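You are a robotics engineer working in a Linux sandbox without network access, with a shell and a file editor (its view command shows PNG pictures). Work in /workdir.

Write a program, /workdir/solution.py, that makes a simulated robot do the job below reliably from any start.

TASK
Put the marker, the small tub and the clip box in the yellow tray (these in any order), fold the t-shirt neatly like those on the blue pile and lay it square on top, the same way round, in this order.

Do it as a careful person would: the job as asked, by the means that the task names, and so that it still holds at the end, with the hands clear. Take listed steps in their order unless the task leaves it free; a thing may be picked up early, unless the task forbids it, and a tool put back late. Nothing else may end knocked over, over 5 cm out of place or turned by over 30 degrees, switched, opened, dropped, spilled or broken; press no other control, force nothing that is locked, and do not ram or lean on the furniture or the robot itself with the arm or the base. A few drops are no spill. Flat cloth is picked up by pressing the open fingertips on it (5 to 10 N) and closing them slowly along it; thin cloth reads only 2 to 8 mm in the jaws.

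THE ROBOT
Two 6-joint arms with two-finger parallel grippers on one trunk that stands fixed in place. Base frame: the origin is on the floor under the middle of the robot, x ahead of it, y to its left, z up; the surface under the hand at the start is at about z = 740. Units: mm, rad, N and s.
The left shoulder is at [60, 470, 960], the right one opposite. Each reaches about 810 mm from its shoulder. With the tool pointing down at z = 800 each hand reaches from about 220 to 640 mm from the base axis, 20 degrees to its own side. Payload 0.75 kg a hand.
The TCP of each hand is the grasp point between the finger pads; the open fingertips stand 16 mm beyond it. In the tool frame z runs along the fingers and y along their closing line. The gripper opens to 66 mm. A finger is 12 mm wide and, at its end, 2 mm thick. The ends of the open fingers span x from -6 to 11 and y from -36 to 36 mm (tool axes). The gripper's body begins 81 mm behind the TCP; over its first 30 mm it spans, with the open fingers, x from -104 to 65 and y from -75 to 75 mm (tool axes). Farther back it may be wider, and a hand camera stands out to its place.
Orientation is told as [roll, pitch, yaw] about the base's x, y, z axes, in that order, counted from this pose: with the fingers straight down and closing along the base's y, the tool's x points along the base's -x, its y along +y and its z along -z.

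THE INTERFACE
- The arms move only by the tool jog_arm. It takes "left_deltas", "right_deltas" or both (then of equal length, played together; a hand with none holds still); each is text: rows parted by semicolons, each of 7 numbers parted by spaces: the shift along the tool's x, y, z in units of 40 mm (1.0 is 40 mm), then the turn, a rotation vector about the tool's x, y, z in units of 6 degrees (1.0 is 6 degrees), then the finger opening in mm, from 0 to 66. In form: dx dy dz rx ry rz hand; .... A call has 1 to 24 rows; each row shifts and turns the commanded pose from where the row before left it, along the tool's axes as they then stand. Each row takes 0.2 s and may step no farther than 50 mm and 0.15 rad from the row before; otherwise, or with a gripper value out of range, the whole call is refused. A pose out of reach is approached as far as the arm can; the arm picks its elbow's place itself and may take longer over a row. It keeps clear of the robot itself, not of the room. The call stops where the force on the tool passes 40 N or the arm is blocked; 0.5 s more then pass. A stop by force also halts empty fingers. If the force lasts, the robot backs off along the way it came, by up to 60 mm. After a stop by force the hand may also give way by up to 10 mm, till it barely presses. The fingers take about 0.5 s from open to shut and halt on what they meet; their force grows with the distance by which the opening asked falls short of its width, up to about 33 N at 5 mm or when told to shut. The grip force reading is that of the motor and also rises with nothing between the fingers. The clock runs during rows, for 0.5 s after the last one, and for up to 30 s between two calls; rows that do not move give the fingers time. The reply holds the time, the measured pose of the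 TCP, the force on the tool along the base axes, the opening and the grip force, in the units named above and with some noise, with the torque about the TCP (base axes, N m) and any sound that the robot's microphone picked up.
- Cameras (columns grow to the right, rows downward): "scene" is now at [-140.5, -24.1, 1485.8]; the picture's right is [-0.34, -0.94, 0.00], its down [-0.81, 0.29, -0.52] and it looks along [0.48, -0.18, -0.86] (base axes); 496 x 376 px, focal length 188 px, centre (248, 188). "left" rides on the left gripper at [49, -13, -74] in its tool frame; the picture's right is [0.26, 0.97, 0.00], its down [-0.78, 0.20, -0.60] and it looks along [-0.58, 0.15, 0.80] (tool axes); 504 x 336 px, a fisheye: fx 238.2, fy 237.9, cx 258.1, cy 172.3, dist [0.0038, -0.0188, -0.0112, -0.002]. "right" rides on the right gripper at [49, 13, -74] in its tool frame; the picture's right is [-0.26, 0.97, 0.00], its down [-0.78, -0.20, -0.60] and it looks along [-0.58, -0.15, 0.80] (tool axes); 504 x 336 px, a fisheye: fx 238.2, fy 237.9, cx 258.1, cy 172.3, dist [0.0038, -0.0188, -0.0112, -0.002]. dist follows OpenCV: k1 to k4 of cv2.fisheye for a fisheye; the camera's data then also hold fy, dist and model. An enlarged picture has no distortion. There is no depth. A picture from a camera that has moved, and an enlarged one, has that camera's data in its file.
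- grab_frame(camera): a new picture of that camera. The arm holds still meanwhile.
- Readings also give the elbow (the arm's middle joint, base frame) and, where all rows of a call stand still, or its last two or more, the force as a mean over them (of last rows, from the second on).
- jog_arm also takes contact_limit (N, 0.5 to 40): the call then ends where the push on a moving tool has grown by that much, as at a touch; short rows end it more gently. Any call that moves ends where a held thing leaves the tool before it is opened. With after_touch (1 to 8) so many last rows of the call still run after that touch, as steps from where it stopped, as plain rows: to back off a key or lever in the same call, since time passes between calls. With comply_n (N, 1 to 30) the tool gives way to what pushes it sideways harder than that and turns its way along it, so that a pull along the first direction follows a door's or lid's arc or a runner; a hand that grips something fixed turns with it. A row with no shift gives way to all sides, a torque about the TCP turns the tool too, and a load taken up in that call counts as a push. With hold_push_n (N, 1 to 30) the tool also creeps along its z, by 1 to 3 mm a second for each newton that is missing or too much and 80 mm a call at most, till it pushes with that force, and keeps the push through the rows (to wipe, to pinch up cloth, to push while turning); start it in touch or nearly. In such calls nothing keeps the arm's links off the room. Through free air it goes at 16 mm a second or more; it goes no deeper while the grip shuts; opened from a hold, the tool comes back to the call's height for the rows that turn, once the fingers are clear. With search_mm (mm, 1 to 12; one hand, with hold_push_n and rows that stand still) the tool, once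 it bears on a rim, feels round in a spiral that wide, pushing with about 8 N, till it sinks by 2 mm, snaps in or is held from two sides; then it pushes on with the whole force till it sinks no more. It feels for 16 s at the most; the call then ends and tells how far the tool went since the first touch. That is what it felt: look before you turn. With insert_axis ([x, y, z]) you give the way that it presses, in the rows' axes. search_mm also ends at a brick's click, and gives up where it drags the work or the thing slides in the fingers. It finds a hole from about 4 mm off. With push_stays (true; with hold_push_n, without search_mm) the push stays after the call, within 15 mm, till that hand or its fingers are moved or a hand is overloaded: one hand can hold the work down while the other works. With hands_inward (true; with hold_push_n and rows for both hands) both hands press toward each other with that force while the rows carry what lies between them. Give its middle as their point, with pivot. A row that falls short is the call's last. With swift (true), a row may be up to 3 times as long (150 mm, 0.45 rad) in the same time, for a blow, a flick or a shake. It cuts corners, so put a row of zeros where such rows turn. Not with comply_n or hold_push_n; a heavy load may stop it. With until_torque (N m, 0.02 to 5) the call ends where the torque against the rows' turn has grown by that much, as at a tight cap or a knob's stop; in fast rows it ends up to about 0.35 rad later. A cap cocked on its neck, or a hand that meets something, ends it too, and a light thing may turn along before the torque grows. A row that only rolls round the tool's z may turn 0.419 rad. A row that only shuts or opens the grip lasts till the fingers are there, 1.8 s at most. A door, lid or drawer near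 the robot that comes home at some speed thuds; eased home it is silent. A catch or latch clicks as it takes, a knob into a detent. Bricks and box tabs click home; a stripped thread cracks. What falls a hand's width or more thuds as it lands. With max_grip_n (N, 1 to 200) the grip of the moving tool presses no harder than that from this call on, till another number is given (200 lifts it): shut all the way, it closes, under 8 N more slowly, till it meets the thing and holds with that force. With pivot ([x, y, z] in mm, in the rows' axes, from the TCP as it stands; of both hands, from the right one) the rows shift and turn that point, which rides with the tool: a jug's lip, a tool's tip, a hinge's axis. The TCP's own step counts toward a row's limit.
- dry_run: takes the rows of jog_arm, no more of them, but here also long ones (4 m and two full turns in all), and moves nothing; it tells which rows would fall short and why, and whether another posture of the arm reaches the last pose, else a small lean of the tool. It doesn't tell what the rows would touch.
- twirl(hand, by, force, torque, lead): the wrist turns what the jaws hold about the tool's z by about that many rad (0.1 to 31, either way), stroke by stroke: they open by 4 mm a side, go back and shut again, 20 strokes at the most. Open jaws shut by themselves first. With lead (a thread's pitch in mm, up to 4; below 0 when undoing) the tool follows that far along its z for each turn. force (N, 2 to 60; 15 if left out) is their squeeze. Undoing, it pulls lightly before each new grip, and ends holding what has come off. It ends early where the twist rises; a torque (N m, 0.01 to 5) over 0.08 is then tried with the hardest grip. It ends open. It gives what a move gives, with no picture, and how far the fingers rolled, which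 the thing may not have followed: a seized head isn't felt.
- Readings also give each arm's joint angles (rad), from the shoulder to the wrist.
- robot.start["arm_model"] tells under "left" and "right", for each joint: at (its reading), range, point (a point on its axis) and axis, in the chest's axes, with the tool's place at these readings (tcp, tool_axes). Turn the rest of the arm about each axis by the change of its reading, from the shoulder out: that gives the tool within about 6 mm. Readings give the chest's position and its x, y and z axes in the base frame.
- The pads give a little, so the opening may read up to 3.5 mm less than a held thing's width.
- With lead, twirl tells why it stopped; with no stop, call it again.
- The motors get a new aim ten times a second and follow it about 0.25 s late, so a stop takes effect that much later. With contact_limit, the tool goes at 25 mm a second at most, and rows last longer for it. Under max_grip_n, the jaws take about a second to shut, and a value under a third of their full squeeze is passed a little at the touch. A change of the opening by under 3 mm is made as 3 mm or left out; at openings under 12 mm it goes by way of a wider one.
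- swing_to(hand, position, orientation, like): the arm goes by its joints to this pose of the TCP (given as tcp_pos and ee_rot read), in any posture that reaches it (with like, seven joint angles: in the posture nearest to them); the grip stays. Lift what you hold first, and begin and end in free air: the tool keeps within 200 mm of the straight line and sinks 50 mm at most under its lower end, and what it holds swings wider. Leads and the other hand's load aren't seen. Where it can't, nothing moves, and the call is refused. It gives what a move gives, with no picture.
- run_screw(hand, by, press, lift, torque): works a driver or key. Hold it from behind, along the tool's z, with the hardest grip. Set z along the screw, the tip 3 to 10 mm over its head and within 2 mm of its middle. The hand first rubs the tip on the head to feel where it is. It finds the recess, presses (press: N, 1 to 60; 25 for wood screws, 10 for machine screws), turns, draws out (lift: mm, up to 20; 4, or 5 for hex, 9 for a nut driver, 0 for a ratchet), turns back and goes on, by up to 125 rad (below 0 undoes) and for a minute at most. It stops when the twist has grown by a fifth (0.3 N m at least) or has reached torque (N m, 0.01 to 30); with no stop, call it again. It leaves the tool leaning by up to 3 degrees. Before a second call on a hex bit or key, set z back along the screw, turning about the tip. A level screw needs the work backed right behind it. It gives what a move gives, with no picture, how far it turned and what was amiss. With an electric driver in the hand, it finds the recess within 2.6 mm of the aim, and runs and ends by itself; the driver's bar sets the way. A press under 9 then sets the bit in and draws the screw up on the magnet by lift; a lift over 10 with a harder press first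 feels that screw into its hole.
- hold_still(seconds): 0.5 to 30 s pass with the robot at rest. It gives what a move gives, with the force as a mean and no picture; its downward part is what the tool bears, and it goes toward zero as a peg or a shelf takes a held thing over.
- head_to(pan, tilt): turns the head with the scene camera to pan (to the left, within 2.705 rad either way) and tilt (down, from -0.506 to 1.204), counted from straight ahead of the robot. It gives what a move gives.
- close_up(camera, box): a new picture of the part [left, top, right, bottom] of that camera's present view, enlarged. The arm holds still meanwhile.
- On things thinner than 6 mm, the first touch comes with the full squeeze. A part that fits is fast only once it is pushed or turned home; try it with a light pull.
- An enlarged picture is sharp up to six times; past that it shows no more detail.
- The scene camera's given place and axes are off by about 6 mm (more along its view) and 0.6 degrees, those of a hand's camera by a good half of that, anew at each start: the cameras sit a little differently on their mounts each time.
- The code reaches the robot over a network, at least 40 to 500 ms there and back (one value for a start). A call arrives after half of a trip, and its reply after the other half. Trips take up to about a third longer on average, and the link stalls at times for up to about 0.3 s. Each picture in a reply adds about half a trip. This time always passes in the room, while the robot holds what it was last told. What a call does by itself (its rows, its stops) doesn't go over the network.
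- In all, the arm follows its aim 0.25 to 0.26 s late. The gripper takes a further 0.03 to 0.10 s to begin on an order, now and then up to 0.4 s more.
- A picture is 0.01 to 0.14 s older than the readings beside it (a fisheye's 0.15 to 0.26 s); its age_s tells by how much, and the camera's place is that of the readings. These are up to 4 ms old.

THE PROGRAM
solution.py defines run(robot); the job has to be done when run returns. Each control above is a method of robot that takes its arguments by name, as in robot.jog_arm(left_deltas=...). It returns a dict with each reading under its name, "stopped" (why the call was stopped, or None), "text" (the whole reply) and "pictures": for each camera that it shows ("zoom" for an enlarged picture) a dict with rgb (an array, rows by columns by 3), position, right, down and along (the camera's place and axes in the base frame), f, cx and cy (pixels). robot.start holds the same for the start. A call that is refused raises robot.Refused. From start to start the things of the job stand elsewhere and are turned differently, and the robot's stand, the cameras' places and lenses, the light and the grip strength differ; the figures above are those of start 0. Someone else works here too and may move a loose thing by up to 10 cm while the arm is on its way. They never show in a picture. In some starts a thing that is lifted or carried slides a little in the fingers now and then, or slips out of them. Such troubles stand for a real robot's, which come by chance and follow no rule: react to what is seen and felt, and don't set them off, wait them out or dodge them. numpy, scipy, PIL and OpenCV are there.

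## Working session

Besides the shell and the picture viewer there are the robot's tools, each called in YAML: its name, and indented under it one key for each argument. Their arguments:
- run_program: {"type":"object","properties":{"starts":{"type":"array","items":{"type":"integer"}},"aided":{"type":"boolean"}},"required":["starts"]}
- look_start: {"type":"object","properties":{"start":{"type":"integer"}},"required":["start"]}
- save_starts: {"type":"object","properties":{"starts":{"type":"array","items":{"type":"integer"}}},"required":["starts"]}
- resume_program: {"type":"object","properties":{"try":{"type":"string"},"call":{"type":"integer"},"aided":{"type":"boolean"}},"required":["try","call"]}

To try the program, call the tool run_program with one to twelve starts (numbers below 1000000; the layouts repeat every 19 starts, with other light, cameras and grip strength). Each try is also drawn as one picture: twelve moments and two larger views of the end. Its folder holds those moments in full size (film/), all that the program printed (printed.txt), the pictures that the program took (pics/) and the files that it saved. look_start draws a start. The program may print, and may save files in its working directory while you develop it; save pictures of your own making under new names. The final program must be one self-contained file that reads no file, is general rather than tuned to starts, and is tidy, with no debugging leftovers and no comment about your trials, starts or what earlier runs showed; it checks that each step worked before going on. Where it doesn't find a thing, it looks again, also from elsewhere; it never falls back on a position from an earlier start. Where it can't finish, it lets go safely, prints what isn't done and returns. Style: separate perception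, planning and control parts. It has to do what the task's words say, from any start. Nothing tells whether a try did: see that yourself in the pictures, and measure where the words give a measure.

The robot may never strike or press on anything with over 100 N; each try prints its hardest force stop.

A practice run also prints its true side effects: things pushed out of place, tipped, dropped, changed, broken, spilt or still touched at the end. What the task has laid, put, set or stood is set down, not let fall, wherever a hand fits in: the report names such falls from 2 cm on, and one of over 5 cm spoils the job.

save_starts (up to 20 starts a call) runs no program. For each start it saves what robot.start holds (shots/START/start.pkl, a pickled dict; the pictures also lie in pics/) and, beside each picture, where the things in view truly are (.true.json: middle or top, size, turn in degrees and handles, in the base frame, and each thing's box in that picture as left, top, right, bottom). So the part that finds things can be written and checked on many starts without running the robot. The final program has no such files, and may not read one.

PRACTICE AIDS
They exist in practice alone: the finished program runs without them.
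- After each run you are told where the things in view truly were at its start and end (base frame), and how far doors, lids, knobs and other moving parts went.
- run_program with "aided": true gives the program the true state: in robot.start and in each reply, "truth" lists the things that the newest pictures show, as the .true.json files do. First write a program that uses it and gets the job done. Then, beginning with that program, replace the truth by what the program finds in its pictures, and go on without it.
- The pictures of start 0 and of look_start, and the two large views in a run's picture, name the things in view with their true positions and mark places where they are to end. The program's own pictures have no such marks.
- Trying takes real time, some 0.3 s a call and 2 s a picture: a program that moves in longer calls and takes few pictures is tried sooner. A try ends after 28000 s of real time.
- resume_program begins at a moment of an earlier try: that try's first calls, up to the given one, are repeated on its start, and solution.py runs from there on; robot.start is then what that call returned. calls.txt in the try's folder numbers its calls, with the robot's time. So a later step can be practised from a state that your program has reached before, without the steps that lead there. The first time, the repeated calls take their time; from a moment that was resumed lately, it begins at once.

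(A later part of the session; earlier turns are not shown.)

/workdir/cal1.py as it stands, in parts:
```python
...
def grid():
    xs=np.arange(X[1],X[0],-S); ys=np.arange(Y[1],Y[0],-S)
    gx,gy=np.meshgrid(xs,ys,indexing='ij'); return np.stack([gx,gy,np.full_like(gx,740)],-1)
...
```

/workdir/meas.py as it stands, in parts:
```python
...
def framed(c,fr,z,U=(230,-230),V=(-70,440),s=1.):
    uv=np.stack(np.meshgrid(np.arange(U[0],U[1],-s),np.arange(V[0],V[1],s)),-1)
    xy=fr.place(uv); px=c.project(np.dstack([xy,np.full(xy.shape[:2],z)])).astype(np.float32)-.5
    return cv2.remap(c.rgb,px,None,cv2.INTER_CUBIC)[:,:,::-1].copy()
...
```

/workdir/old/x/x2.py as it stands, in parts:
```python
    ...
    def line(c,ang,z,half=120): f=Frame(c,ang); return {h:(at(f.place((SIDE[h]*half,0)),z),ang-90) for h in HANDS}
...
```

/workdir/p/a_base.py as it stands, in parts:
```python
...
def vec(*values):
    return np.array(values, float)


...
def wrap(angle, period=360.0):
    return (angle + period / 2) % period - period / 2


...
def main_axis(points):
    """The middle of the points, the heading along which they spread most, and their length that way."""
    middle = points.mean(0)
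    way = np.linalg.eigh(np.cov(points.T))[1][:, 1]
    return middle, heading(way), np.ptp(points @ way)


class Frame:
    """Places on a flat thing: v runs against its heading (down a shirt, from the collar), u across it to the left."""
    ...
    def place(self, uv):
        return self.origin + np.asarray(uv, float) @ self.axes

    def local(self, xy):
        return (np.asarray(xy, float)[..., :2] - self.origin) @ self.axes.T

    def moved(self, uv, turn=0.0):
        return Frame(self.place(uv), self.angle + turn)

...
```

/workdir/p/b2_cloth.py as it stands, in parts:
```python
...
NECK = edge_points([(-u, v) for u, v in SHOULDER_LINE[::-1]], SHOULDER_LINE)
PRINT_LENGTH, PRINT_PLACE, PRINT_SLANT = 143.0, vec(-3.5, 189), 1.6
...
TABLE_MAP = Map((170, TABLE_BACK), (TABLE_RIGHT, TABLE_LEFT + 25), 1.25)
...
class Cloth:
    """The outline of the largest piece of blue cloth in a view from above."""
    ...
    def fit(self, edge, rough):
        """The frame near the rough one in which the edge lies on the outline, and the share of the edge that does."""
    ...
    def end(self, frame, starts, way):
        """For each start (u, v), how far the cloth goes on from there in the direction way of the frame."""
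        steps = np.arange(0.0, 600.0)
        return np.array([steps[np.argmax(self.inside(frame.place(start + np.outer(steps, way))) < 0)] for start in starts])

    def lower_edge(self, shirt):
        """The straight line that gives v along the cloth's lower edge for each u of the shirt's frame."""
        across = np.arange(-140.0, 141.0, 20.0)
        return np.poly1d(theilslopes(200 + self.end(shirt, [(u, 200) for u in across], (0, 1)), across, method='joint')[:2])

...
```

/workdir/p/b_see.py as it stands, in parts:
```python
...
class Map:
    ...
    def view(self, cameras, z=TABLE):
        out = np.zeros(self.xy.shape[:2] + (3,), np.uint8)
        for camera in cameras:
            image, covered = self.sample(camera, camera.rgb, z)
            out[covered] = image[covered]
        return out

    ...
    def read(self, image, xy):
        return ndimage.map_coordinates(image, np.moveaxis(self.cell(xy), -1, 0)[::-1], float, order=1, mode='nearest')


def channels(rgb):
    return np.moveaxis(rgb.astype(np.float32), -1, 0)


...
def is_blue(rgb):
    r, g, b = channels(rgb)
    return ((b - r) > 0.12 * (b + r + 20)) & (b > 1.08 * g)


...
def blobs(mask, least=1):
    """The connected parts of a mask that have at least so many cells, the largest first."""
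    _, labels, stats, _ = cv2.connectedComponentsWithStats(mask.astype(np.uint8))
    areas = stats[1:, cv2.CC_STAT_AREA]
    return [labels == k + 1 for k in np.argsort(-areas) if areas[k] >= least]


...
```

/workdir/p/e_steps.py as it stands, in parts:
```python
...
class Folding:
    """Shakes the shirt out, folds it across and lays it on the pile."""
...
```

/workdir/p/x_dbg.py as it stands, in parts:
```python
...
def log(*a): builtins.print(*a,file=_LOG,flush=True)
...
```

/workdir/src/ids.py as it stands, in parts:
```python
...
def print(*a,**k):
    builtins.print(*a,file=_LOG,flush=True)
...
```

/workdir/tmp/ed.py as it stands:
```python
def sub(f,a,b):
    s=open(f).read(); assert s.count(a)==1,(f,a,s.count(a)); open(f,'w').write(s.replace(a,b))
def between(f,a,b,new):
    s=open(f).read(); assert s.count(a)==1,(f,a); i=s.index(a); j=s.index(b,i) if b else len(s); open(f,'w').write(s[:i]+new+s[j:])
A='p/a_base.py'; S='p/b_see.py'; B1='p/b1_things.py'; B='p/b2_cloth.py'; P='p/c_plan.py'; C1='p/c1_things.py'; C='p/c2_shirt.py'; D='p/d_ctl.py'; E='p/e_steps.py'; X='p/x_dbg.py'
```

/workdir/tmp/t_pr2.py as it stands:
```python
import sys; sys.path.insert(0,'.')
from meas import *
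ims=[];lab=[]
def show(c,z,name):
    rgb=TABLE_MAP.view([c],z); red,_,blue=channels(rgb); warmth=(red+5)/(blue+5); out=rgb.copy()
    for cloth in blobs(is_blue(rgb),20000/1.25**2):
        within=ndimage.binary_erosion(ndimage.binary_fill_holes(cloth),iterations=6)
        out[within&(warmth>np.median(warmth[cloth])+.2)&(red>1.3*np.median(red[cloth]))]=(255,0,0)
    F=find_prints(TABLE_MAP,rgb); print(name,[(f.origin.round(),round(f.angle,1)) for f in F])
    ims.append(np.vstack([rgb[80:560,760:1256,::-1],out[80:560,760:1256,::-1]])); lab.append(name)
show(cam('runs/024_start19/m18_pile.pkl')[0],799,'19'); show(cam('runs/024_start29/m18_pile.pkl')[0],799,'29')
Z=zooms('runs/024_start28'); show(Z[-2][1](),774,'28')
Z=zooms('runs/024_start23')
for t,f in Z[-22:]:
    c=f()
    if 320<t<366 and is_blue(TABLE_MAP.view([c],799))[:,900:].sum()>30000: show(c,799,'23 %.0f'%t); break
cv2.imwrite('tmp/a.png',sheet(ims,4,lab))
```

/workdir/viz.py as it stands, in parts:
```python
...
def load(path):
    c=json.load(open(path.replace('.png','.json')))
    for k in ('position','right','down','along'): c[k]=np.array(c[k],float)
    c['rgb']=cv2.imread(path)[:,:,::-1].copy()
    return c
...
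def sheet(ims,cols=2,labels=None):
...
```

View /workdir/tmp/a.png

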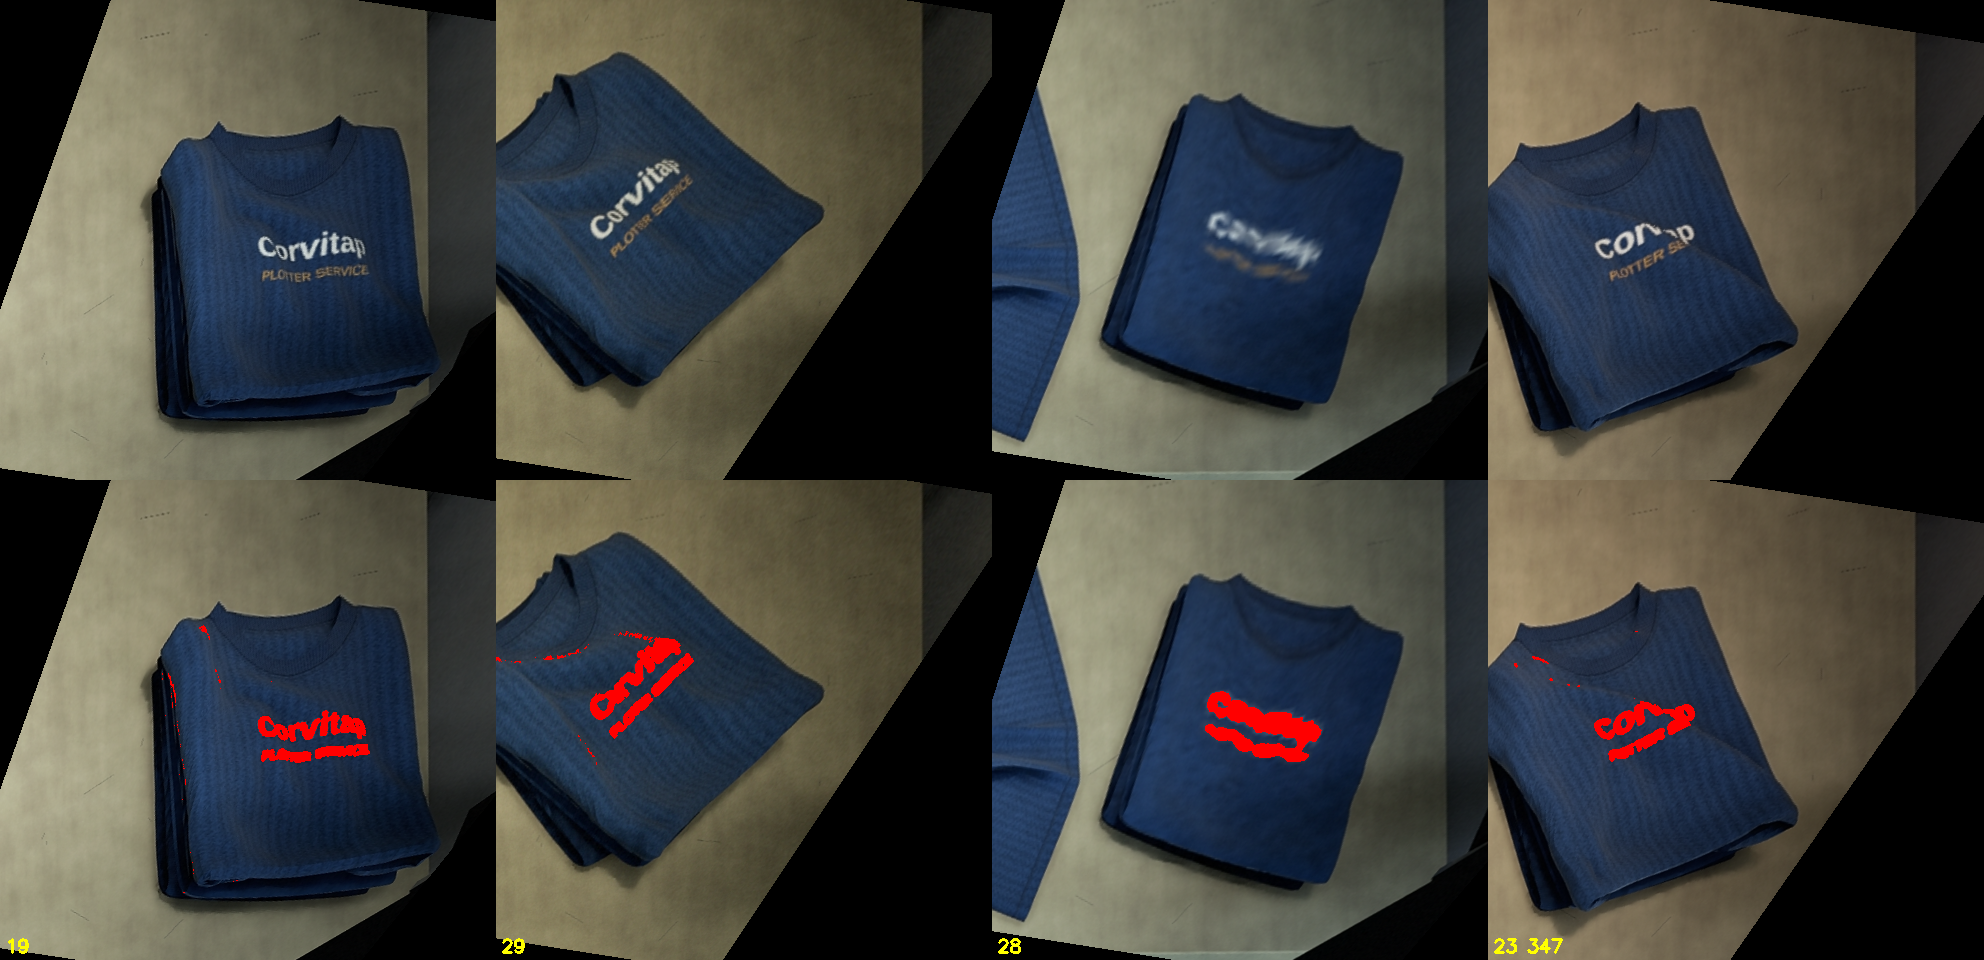

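```bash
cd /workdir && cat > tmp/e2.py <<'EOF'
exec(open('tmp/ed.py').read())
between(B,'def find_prints(','class Cloth:','''def read_print(grid, ink, red, blue):
    """The shirt's frame if the ink is its chest print: a white word with a line of orange letters below it."""
    warmth = red / blue
    white = np.median(warmth[ink & (blue >= np.percentile(blue[ink], 75))])
    word = grid.xy[ink & (red > 0.6 * np.percentile(red[ink], 90)) & (warmth < 1.12 * white)]
    if len(word) * grid.step ** 2 < 800:
        return None
    middle, along, length = main_axis(word)
    letters = Frame(middle, along + 90).local(grid.xy[ink & (warmth >= np.percentile(warmth[ink], 88))])
    angle = wrap(along + 90 + PRINT_SLANT + 180 * (np.median(letters[:, 1]) < 0))
    return Frame(middle, angle).moved(-PRINT_PLACE) if abs(length - PRINT_LENGTH) < 45 else None


def find_prints(grid, rgb):
    """The frames, with their origin between the collar's tips, of all shirts whose chest print is in view."""
    red, _, blue = channels(rgb) + 5
    frames = []
    for cloth in blobs(is_blue(rgb), 20000 / grid.step ** 2):
        ink = (ndimage.binary_erosion(ndimage.binary_fill_holes(cloth), iterations=6)
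               & (red / blue > np.median((red / blue)[cloth]) + 0.2) & (red > 1.5 * np.median(red[cloth])))
        patches = blobs(cv2.dilate(ink.astype(np.uint8), np.ones((int(24 / grid.step),) * 2)), 5000 / grid.step ** 2)
        frames += [read_print(grid, ink & patch, red, blue) for patch in patches]
    return [frame for frame in frames if frame]


''')
EOF
python3 tmp/e2.py; python3 tmp/t_pr.py 021 023 024; python3 tmp/t_pr2.py
cat > tmp/t_fr.py <<'EOF'
import sys; sys.path.insert(0,'.')
from meas import *
def ascam(l):
    c=object.__new__(Camera); c.__dict__.update(l['cam']); return c
R=[]
for run in sys.argv[1:]:
  for d in sorted(glob.glob(f'runs/{run}*'),key=lambda d:int(re.findall(r'start(\d+)',d)[0])):
    T=open(d+'/log.txt').read()
    calls=re.findall(r'## Folding.see \((.*?)\)',T); out=[]
    for f,a in zip(sorted(glob.glob(d+'/m*_see.pkl')),calls):
        if '180' not in a: continue
        L=pickle.load(open(f,'rb')); rgb=TABLE_MAP.view([ascam(l) for l in L],752)
        t=[t for t in L[-1]['truth'] if t['name']=='work t-shirt'][0]
        P=find_prints(TABLE_MAP,rgb); pile=[p for p in P if abs(wrap(p.angle))<60]
        ig=np.all(abs(pile[0].moved((0,186)).local(TABLE_MAP.xy))<vec(168,211),-1) if pile else False
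        cl=Cloth(TABLE_MAP,rgb,ig)
        for r in P:
            if abs(wrap(r.angle-180))<35:
                sh,share=cl.fit(NECK,Frame(r.origin,180+wrap(r.angle-180)))
                out.append(f"rough neck{r.local(t['neck']).round()} fit neck{sh.local(t['neck']).round()} z{t['neck'][2]:.0f} da{wrap(sh.angle-r.angle):.1f} sh{share:.2f} x{sh.origin[0]:.0f} a{sh.angle:.0f} fold{cl.lower_edge(sh)(0):.0f} slope{np.degrees(cl.lower_edge(sh)[1]):.1f}")
    print(d[5:],*out,sep=' | ')
EOF
python3 tmp/t_fr.py 023 024
```

```text
024_start21/m15_pile.pkl old (608,-215,-20.9) new (609,-221,-22.6)
51 [-0.   1.9  0.6] [1.5 2.4 0.6] [4.2 9.4 2.1]
51 [1.2 1.7 0.5] [1.5 2.  0.5] [3.8 7.3 1.5]
19 [(array([ 709., -752.]), np.float64(4.2))]
29 [(array([ 716., -416.]), np.float64(44.7))]
28 [(array([ 713., -771.]), np.float64(-16.7))]
23 347 [(array([ 715., -523.]), np.float64(13.0))]
023_start0
023_start2 | rough neck[ 3. 23.] fit neck[-2. 29.] z741 da0.6 sh1.00 x216 a182 fold377 slope1.1 | rough neck[ 3. 23.] fit neck[-1. 28.] z741 da0.8 sh0.98 x217 a182 fold376 slope0.5
023_start3 | rough neck[ 5. 42.] fit neck[ 7. 39.] z710 da0.1 sh0.63 x198 a177 fold390 slope6.9 | rough neck[ 5. 43.] fit neck[ 7. 40.] z710 da-0.1 sh0.63 x198 a177 fold389 slope6.9
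023_start4 | rough neck[-1. 21.] fit neck[-7. 26.] z738 da0.5 sh1.00 x214 a181 fold373 slope0.4 | rough neck[-0. 22.] fit neck[-6. 26.] z738 da0.7 sh0.95 x215 a181 fold373 slope0.0
023_start6 | rough neck[ 1. 29.] fit neck[-9. 32.] z721 da0.2 sh0.92 x204 a178 fold383 slope5.7 | rough neck[ 2. 29.] fit neck[-9. 32.] z721 da0.5 sh0.87 x205 a178 fold383 slope5.3
023_start7 | rough neck[ 4. 25.] fit neck[-3. 28.] z739 da0.6 sh1.00 x212 a182 fold381 slope0.7 | rough neck[ 3. 25.] fit neck[-4. 28.] z739 da0.6 sh0.93 x212 a182 fold381 slope0.6
023_start9 | rough neck[ 7. 20.] fit neck[-6. 23.] z728 da1.4 sh0.67 x212 a180 fold376 slope2.9 | rough neck[ 6. 21.] fit neck[-0. 24.] z727 da0.1 sh0.62 x212 a179 fold377 slope3.8
023_start10 | rough neck[ 1. 22.] fit neck[-5. 27.] z739 da0.7 sh1.00 x215 a182 fold376 slope0.0 | rough neck[ 2. 22.] fit neck[-3. 27.] z739 da0.4 sh0.95 x215 a181 fold376 slope0.0
023_start11 | rough neck[ 5. 20.] fit neck[-8. 22.] z724 da2.0 sh0.73 x210 a180 fold377 slope0.8 | rough neck[ 6. 23.] fit neck[-5. 24.] z723 da1.4 sh0.73 x210 a179 fold378 slope1.4
023_start12 | rough neck[-1. 32.] fit neck[-9. 34.] z730 da0.6 sh0.97 x203 a182 fold384 slope1.4 | rough neck[-0. 32.] fit neck[-9. 33.] z730 da1.1 sh0.97 x204 a182 fold383 slope0.8
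023_start13
023_start16 | rough neck[ 6. 59.] fit neck[-24.  44.] z695 da-0.9 sh0.68 x194 a187 fold390 slope-3.9 | rough neck[ 7. 61.] fit neck[11. 43.] z695 da-2.1 sh0.50 x193 a185 fold389 slope-4.3
024_start19 | rough neck[ 2. 23.] fit neck[-4. 27.] z740 da0.9 sh1.00 x216 a183 fold371 slope0.2 | rough neck[ 2. 22.] fit neck[-3. 28.] z740 da0.3 sh0.90 x216 a182 fold371 slope0.7
024_start20
024_start21 | rough neck[ 1. 24.] fit neck[-5. 29.] z734 da1.2 sh1.00 x208 a182 fold382 slope-1.4 | rough neck[ 1. 24.] fit neck[-3. 30.] z734 da0.8 sh0.95 x208 a182 fold382 slope-1.3
024_start22 | rough neck[ 3. 43.] fit neck[-12.  40.] z714 da3.4 sh0.87 x198 a183 fold365 slope-2.9 | rough neck[ 3. 44.] fit neck[-6. 40.] z713 da3.1 sh0.77 x199 a183 fold364 slope-2.9
024_start23 | rough neck[ 4. 27.] fit neck[-10.  28.] z731 da0.5 sh0.82 x209 a181 fold379 slope1.3 | rough neck[ 3. 27.] fit neck[-11.  28.] z731 da0.1 sh0.83 x209 a181 fold379 slope1.5
024_start24 | rough neck[-1. 25.] fit neck[-4. 26.] z741 da1.5 sh0.97 x221 a184 fold365 slope0.3 | rough neck[-1. 25.] fit neck[-3. 26.] z741 da0.6 sh0.88 x220 a183 fold366 slope0.7
024_start25 | rough neck[18.  9.] fit neck[18. 16.] z733 da-0.7 sh0.52 x219 a178 fold375 slope2.5 | rough neck[16.  9.] fit neck[17. 17.] z732 da-1.1 sh0.52 x218 a178 fold375 slope2.6
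024_start26 | rough neck[ 1. 20.] fit neck[-5. 27.] z736 da1.0 sh1.00 x213 a181 fold374 slope0.0 | rough neck[ 2. 20.] fit neck[-3. 27.] z736 da0.7 sh0.93 x212 a180 fold374 slope-0.6
024_start27 | rough neck[ 3. 25.] fit neck[-6. 30.] z733 da0.7 sh0.97 x208 a184 fold377 slope-1.0 | rough neck[ 4. 26.] fit neck[-5. 30.] z733 da0.6 sh0.90 x207 a183 fold377 slope-0.6
024_start28
024_start29 | rough neck[14. 17.] fit neck[14. 18.] z736 da-0.2 sh0.58 x219 a180 fold371 slope0.7 | rough neck[15. 17.] fit neck[15. 19.] z736 da-0.6 sh0.50 x218 a179 fold372 slope1.0
024_start30 | rough neck[ 9. 16.] fit neck[-5. 18.] z723 da3.0 sh0.65 x217 a186 fold370 slope-3.4 | rough neck[ 9. 20.] fit neck[14. 26.] z720 da-1.5 sh0.50 x212 a181 fold374 slope1.4
```

```bash
cd /workdir && cat > tmp/t_fr2.py <<'EOF'
import sys; sys.path.insert(0,'.')
from meas import *
def ascam(l):
    c=object.__new__(Camera); c.__dict__.update(l['cam']); return c
R={'100':[],'180':[]}
for run in sys.argv[1:]:
  for d in sorted(glob.glob(f'runs/{run}*'),key=lambda d:int(re.findall(r'start(\d+)',d)[0])):
    T=open(d+'/log.txt').read()
    calls=re.findall(r'## Folding.see \((.*?)\)',T); out=[]
    for f,a in zip(sorted(glob.glob(d+'/m*_see.pkl')),calls):
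        k=a[-3:]
        if k not in R: continue
        L=pickle.load(open(f,'rb')); rgb=TABLE_MAP.view([ascam(l) for l in L],744 if k=='100' else 749)
        t=[t for t in L[-1]['truth'] if t['name']=='work t-shirt'][0]
        P=find_prints(TABLE_MAP,rgb); pile=[p for p in P if abs(wrap(p.angle))<60]
        if pile and k=='180' and pile[0].origin[1]>-400: continue
        cl=Cloth(TABLE_MAP,rgb)
        for r in P:
            if abs(wrap(r.angle-int(k)))<35:
                sh,share=cl.fit(NECK,Frame(r.origin,int(k)+wrap(r.angle-int(k))))
                h=cl.lower_edge(r); mid=r.local(sh.place(PRINT_PLACE))-PRINT_PLACE
                row=[*mid,wrap(sh.angle-r.angle),*r.local(t['neck']),h(0),np.degrees(h[1]),cl.lower_edge(sh)(0),np.degrees(cl.lower_edge(sh)[1]),*cl.end(r,[(0,330)],(1,0)),*cl.end(r,[(0,330)],(-1,0)),share*100]
                R[k].append(row); print(d[5:],k,np.round(row,1).tolist())
for k in R: print(k,np.median(R[k],0).round(1))
EOF
python3 tmp/t_fr2.py 023 024 | sort -k2,2 -s
```

```text
  1.100e+00  3.786e+02  1.000e-01  2.245e+02  2.515e+02  9.420e+01]
  1.000e-01  6.704e+02 -5.000e-01  2.280e+02  2.495e+02  1.000e+02]
023_start2 100 [5.0, 0.3, 0.1, 3.6, 24.8, 676.4, -1.1, 676.0, -1.1, 233.0, 251.0, 100.0]
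023_start3 100 [10.4, 8.4, 1.4, 14.3, 32.3, 661.4, -1.6, 653.0, -2.9, 225.0, 251.0, 100.0]
023_start4 100 [6.1, 2.3, -0.2, 7.3, 22.2, 676.4, 0.2, 674.0, 0.6, 233.0, 254.0, 100.0]
023_start6 100 [8.6, 3.6, 0.2, 11.1, 23.3, 667.8, -3.1, 664.0, -2.9, 216.0, 227.0, 100.0]
023_start7 100 [7.9, 4.2, 0.3, 4.8, 28.2, 671.0, 1.7, 666.5, 1.4, 235.0, 254.0, 100.0]
023_start9 100 [12.6, 3.5, 1.2, 10.6, 24.7, 668.7, -1.0, 664.9, -2.2, 232.0, 251.0, 100.0]
023_start10 100 [6.5, 1.2, -0.2, 6.0, 24.2, 678.0, 0.4, 677.0, 0.6, 229.0, 248.0, 100.0]
023_start11 100 [8.2, 5.2, 1.0, 7.7, 24.4, 672.0, 0.0, 666.4, -1.1, 222.0, 250.0, 100.0]
023_start12 100 [9.3, 6.3, 1.3, 7.7, 28.3, 665.9, 0.4, 659.6, -0.8, 235.0, 253.0, 100.0]
023_start16 100 [11.5, 4.1, 0.6, 9.7, 28.9, 648.0, 8.6, 644.6, 8.2, 229.0, 226.0, 100.0]
024_start19 100 [8.2, 1.9, -0.3, 6.0, 25.5, 677.3, 1.2, 675.9, 1.6, 231.0, 251.0, 100.0]
024_start21 100 [4.1, 0.9, 0.1, 2.3, 24.8, 682.0, 0.0, 681.0, 0.0, 234.0, 255.0, 100.0]
024_start22 100 [10.5, 8.9, -0.9, 6.7, 30.9, 640.5, -4.3, 630.8, -3.6, 228.0, 241.0, 100.0]
024_start22 100 [7.7, 4.5, 1.5, 11.2, 26.6, 682.0, 1.1, 678.0, 0.0, 220.0, 246.0, 100.0]
024_start23 100 [12.1, 9.7, 0.6, 10.3, 27.9, 670.1, 0.8, 660.4, 0.3, 219.0, 242.0, 100.0]
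024_start23 100 [12.8, 6.6, 1.0, 11.6, 24.1, 682.5, 0.3, 676.0, -0.7, 219.0, 247.0, 100.0]
024_start24 100 [6.1, 5.5, 0.4, 7.2, 27.0, 674.4, 0.8, 668.8, 0.3, 226.0, 253.0, 100.0]
024_start25 100 [3.1, 0.8, 0.3, 4.3, 25.0, 677.2, -0.5, 676.3, -1.0, 223.0, 253.0, 100.0]
024_start26 100 [4.9, -0.3, -0.6, 4.6, 20.7, 674.7, -1.0, 675.0, -0.2, 222.0, 247.0, 100.0]
024_start27 100 [10.6, 5.8, 1.3, 11.0, 26.9, 640.0, 5.7, 634.5, 4.6, 230.0, 231.0, 100.0]
024_start27 100 [10.5, 5.0, 1.3, 11.5, 26.7, 677.2, 0.4, 672.0, -0.7, 222.0, 246.0, 100.0]
024_start29 100 [6.2, 1.6, 0.4, 6.4, 27.2, 676.2, -1.1, 675.0, -1.4, 228.0, 251.0, 100.0]
024_start30 100 [10.7, 8.7, -1.8, 13.4, 30.4, 657.3, -1.3, 648.2, 0.5, 230.0, 249.0, 91.7]
024_start30 100 [12.3, 2.2, 0.4, 17.2, 23.3, 680.6, -0.4, 678.7, -1.0, 222.0, 244.0, 100.0]
023_start2 180 [3.4, -6.7, 0.6, 3.6, 20.8, 372.0, 1.9, 378.9, 1.2, 231.0, 258.0, 100.0]
023_start3 180 [-2.8, 2.4, -0.1, 6.1, 40.3, 393.8, 7.0, 391.0, 7.2, 222.0, 251.0, 63.3]
023_start4 180 [4.3, -5.2, 0.7, -0.3, 19.2, 369.0, 1.0, 374.0, 0.0, 225.0, 255.0, 100.0]
023_start6 180 [9.3, -3.6, 0.5, 2.8, 27.5, 380.6, 6.1, 385.0, 5.7, 231.0, 244.0, 91.7]
023_start7 180 [4.7, -4.2, 0.4, 4.0, 22.5, 378.0, 1.0, 382.3, 0.4, 225.0, 251.0, 100.0]
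023_start9 180 [6.8, -3.7, 0.8, 7.6, 18.1, 374.5, 4.3, 378.2, 3.6, 228.0, 253.0, 66.7]
023_start10 180 [3.9, -5.7, 0.6, 0.6, 20.1, 371.7, 0.3, 377.0, 0.0, 229.0, 255.0, 100.0]
023_start11 180 [7.6, -2.3, 2.1, 7.1, 18.3, 377.0, 2.9, 379.3, 1.0, 221.0, 253.0, 73.3]
023_start12 180 [7.5, -3.0, 0.8, 0.2, 29.6, 382.3, 1.9, 385.5, 1.4, 224.0, 252.0, 96.7]
023_start16 180 [35.0, 14.1, -0.1, 6.7, 56.7, 408.5, -6.6, 391.4, -4.6, 217.0, 240.0, 73.3]
024_start19 180 [4.6, -5.6, 1.0, 3.9, 20.5, 366.5, 1.4, 372.4, 0.2, 229.0, 248.0, 100.0]
024_start21 180 [2.4, -6.5, 0.8, 0.9, 21.5, 376.5, -0.7, 383.5, -1.4, 224.0, 249.0, 100.0]
024_start22 180 [6.0, 2.2, 3.0, 3.6, 40.6, 369.0, 0.6, 367.0, -2.9, 219.0, 247.0, 85.0]
024_start23 180 [13.2, -2.0, 0.8, 5.2, 24.6, 378.3, 1.9, 380.0, 1.4, 215.0, 236.0, 85.0]
024_start24 180 [-0.8, -1.9, 1.2, -0.5, 22.4, 364.8, 1.3, 366.0, 0.0, 222.0, 246.0, 96.7]
024_start25 180 [1.0, -7.9, -1.1, 17.1, 6.5, 368.0, 1.4, 376.0, 2.5, 219.0, 255.0, 53.3]
024_start26 180 [3.3, -7.6, 1.1, 2.0, 17.5, 368.4, 0.4, 376.0, -0.7, 227.0, 247.0, 100.0]
024_start27 180 [6.5, -5.3, 0.7, 3.7, 23.1, 373.7, -0.3, 379.0, -0.7, 225.0, 255.0, 96.7]
024_start29 180 [3.5, -3.0, 0.2, 15.0, 14.4, 370.0, 0.0, 373.0, 0.0, 222.0, 261.0, 58.3]
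024_start30 180 [5.7, -2.3, 3.2, 10.6, 14.0, 369.0, 0.0, 371.3, -3.8, 226.0, 255.0, 66.7]
100 [ 8.400e+00  4.100e+00  4.000e-01  7.700e+00  2.600e+01  6.745e+02
180 [ 4.700e+00 -3.600e+00  7.000e-01  3.800e+00  2.110e+01  3.728e+02
```

```bash
cd /workdir && cat > tmp/t_fr3.py <<'EOF'
import sys; sys.path.insert(0,'.')
from meas import *
def ascam(l):
    c=object.__new__(Camera); c.__dict__.update(l['cam']); return c
ims=[];lab=[]
for run in sys.argv[1:]:
  for d in sorted(glob.glob(f'runs/{run}*'),key=lambda d:int(re.findall(r'start(\d+)',d)[0])):
    T=open(d+'/log.txt').read()
    calls=re.findall(r'## Folding.see \((.*?)\)',T)
    for f,a in zip(sorted(glob.glob(d+'/m*_see.pkl')),calls):
        if '180' not in a: continue
        L=pickle.load(open(f,'rb')); rgb=TABLE_MAP.view([ascam(l) for l in L],748)
        t=[t for t in L[-1]['truth'] if t['name']=='work t-shirt'][0]
        for r in find_prints(TABLE_MAP,rgb):
            if abs(wrap(r.angle-180))<35:
                U,V,s=(370,-370),(-30,430),1.2
                im=framed(ascam(L[1]),r,748,U,V,s); im=np.clip(255*(im/255.)**0.7,0,255).astype(np.uint8); o=im.copy()
                px=lambda uv:(int((U[0]-uv[0])/s),int((uv[1]-V[0])/s))
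                for u in (-250,-143,0,143,250): cv2.line(o,px((u,-30)),px((u,430)),(0,0,255),1)
                for v in (0,372): cv2.line(o,px((370,v)),px((-370,v)),(0,0,255),1)
                im=cv2.addWeighted(o,.5,im,.5,0)
                for c in t['own_corners']+[t['neck']]: cv2.circle(im,px(r.local(c)),4,(0,255,255),-1)
                ims.append(im); lab.append(d[5:]); print(d,r.local(t['own_corners']).round().tolist())
        break
cv2.imwrite('tmp/a.png',sheet(ims,3,lab))
EOF
python3 tmp/t_fr3.py 024
```

```text
runs/024_start19 [[181.0, 56.0], [-246.0, 47.0], [-235.0, 96.0], [237.0, 110.0]]
runs/024_start21 [[194.0, 65.0], [-234.0, 69.0], [-260.0, 106.0], [291.0, 123.0]]
runs/024_start22 [[195.0, 189.0], [-190.0, 79.0], [-249.0, 115.0], [222.0, 136.0]]
runs/024_start23 [[228.0, 80.0], [-257.0, 69.0], [-240.0, 92.0], [245.0, 124.0]]
runs/024_start24 [[171.0, 55.0], [-237.0, 44.0], [-226.0, 98.0], [228.0, 109.0]]
runs/024_start25 [[181.0, 58.0], [-190.0, 55.0], [-261.0, 83.0], [259.0, 105.0]]
runs/024_start26 [[199.0, 56.0], [-198.0, 60.0], [-279.0, 99.0], [258.0, 106.0]]
runs/024_start27 [[225.0, 65.0], [-254.0, 69.0], [-263.0, 112.0], [232.0, 118.0]]
runs/024_start29 [[170.0, 64.0], [-221.0, 53.0], [-268.0, 89.0], [233.0, 115.0]]
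runs/024_start30 [[164.0, 159.0], [-255.0, 70.0], [-249.0, 93.0], [223.0, 123.0]]
```

View /workdir/tmp/a.png

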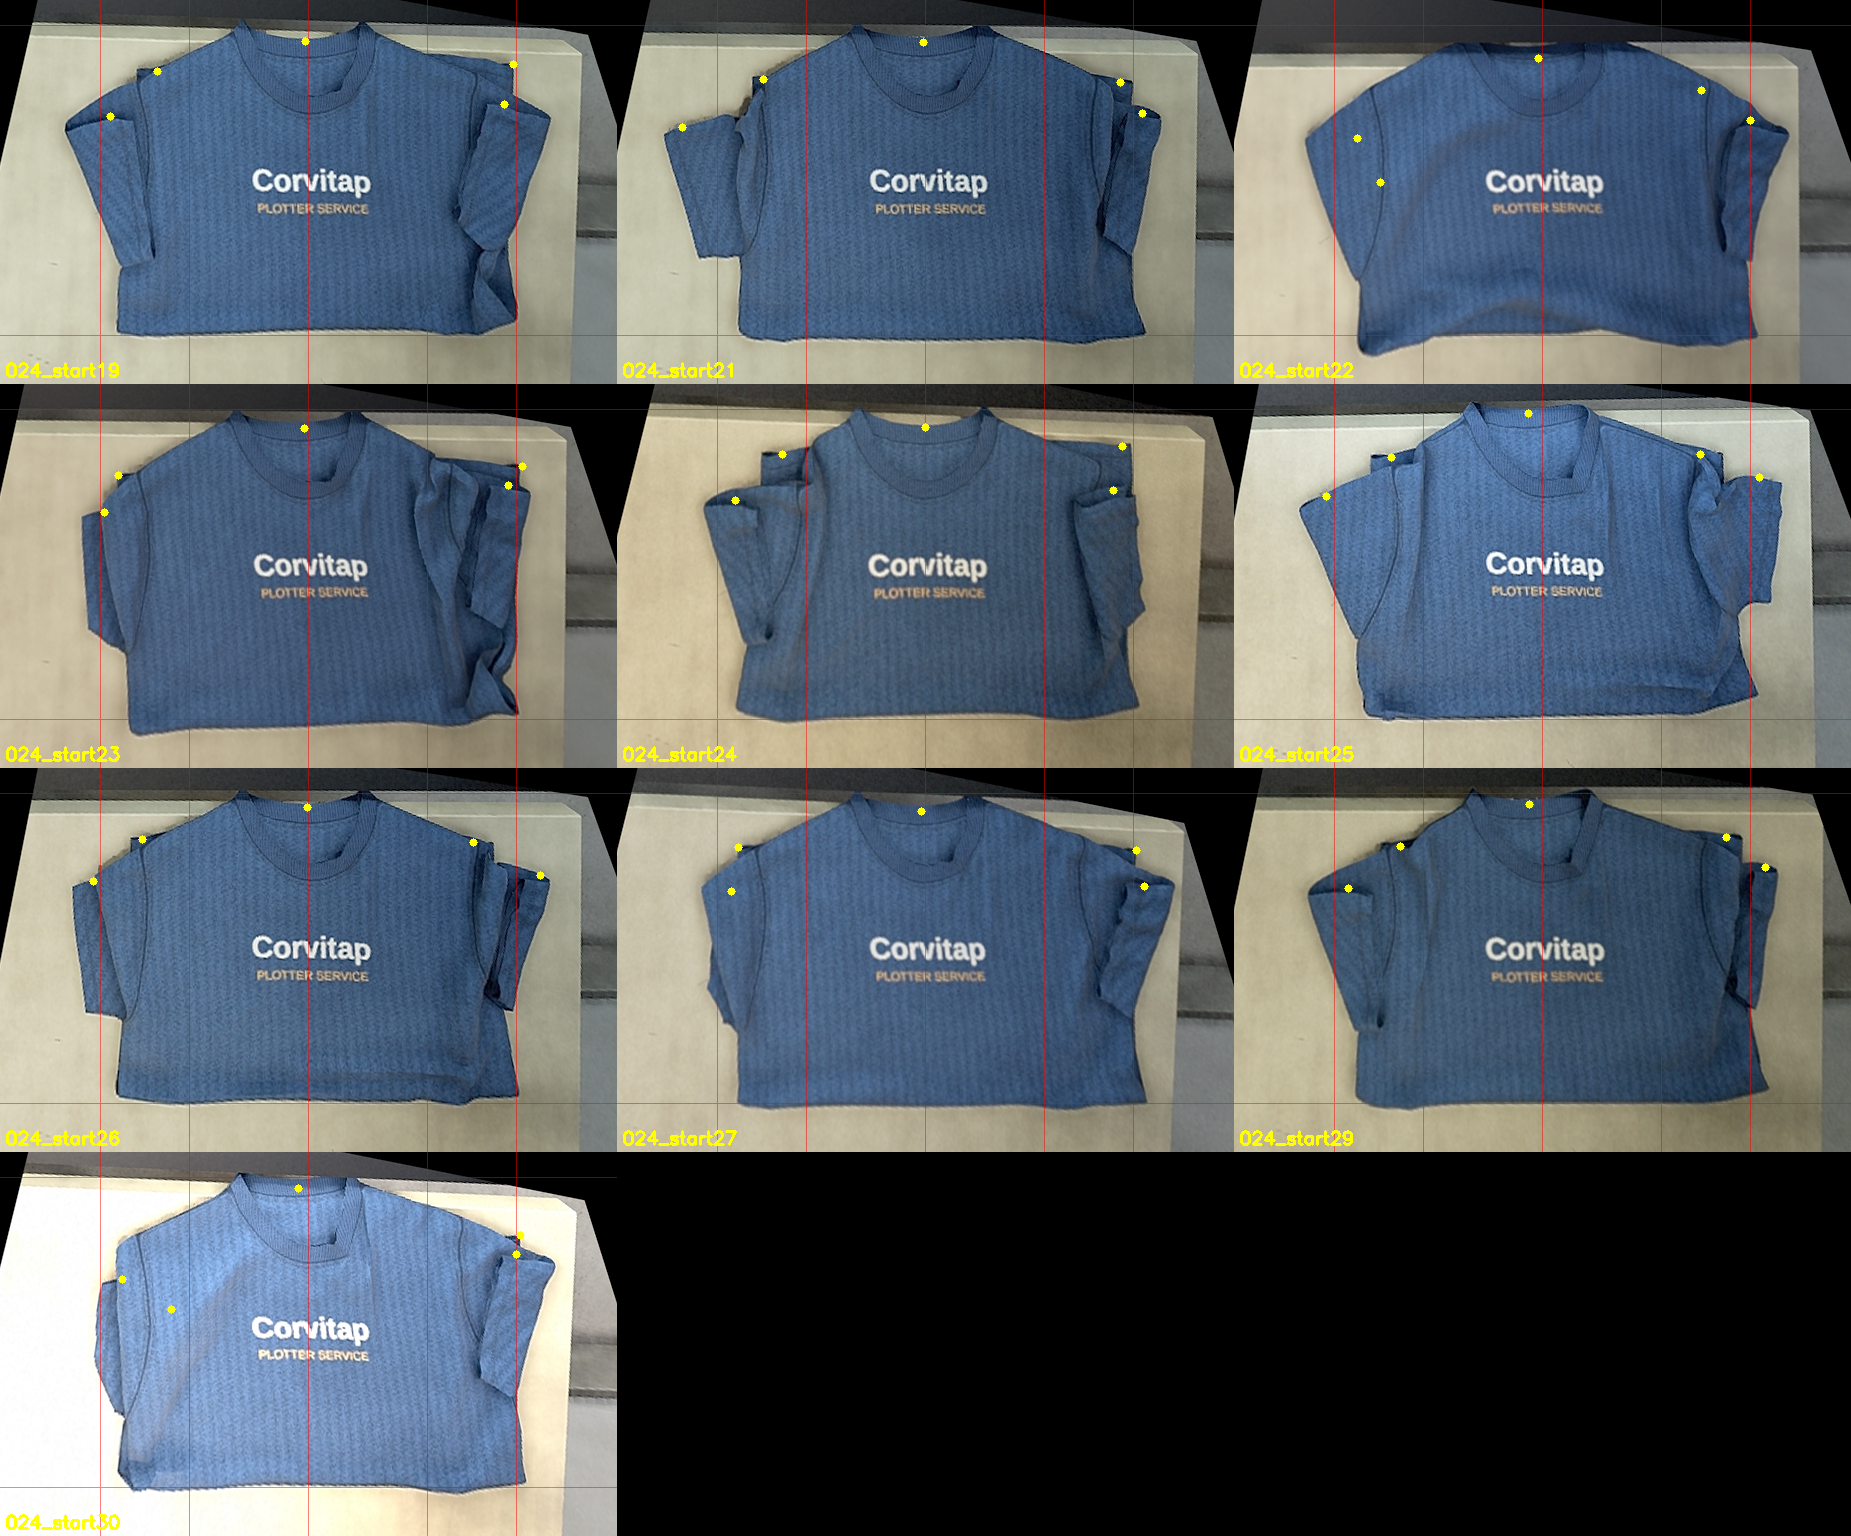

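```bash
cd /workdir && sed -e "s/for f,a in zip(sorted(glob.glob(d+'\/m\*_see.pkl')),calls):/for f,a in list(zip(sorted(glob.glob(d+'\/m*_see.pkl')),calls))[::-1]:/" -e 's/U,V,s=(370,-370)/U,V,s=(450,-290)/' -e 's/framed(ascam(L\[1\]),r,748,U,V,s)/np.maximum(framed(ascam(L[1]),r,748,U,V,s),framed(ascam(L[0]),r,748,U,V,s))/' tmp/t_fr3.py > tmp/t_fr4.py; python3 tmp/t_fr4.py 024
```

```text
runs/024_start19 [[145.0, 60.0], [-246.0, 47.0], [-235.0, 96.0], [169.0, 118.0]]
runs/024_start21 [[191.0, 72.0], [-234.0, 70.0], [-260.0, 106.0], [186.0, 120.0]]
runs/024_start22 [[189.0, 189.0], [-191.0, 80.0], [-250.0, 116.0], [190.0, 140.0]]
runs/024_start23 [[189.0, 83.0], [-257.0, 68.0], [-239.0, 91.0], [185.0, 123.0]]
runs/024_start24 [[149.0, 58.0], [-237.0, 46.0], [-226.0, 98.0], [163.0, 111.0]]
runs/024_start25 [[166.0, 59.0], [-190.0, 54.0], [-260.0, 82.0], [178.0, 104.0]]
runs/024_start26 [[179.0, 63.0], [-197.0, 60.0], [-278.0, 99.0], [171.0, 104.0]]
runs/024_start27 [[198.0, 72.0], [-252.0, 68.0], [-261.0, 111.0], [175.0, 114.0]]
runs/024_start29 [[161.0, 64.0], [-221.0, 53.0], [-268.0, 89.0], [193.0, 105.0]]
runs/024_start30 [[158.0, 157.0], [-255.0, 71.0], [-250.0, 93.0], [183.0, 116.0]]
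```

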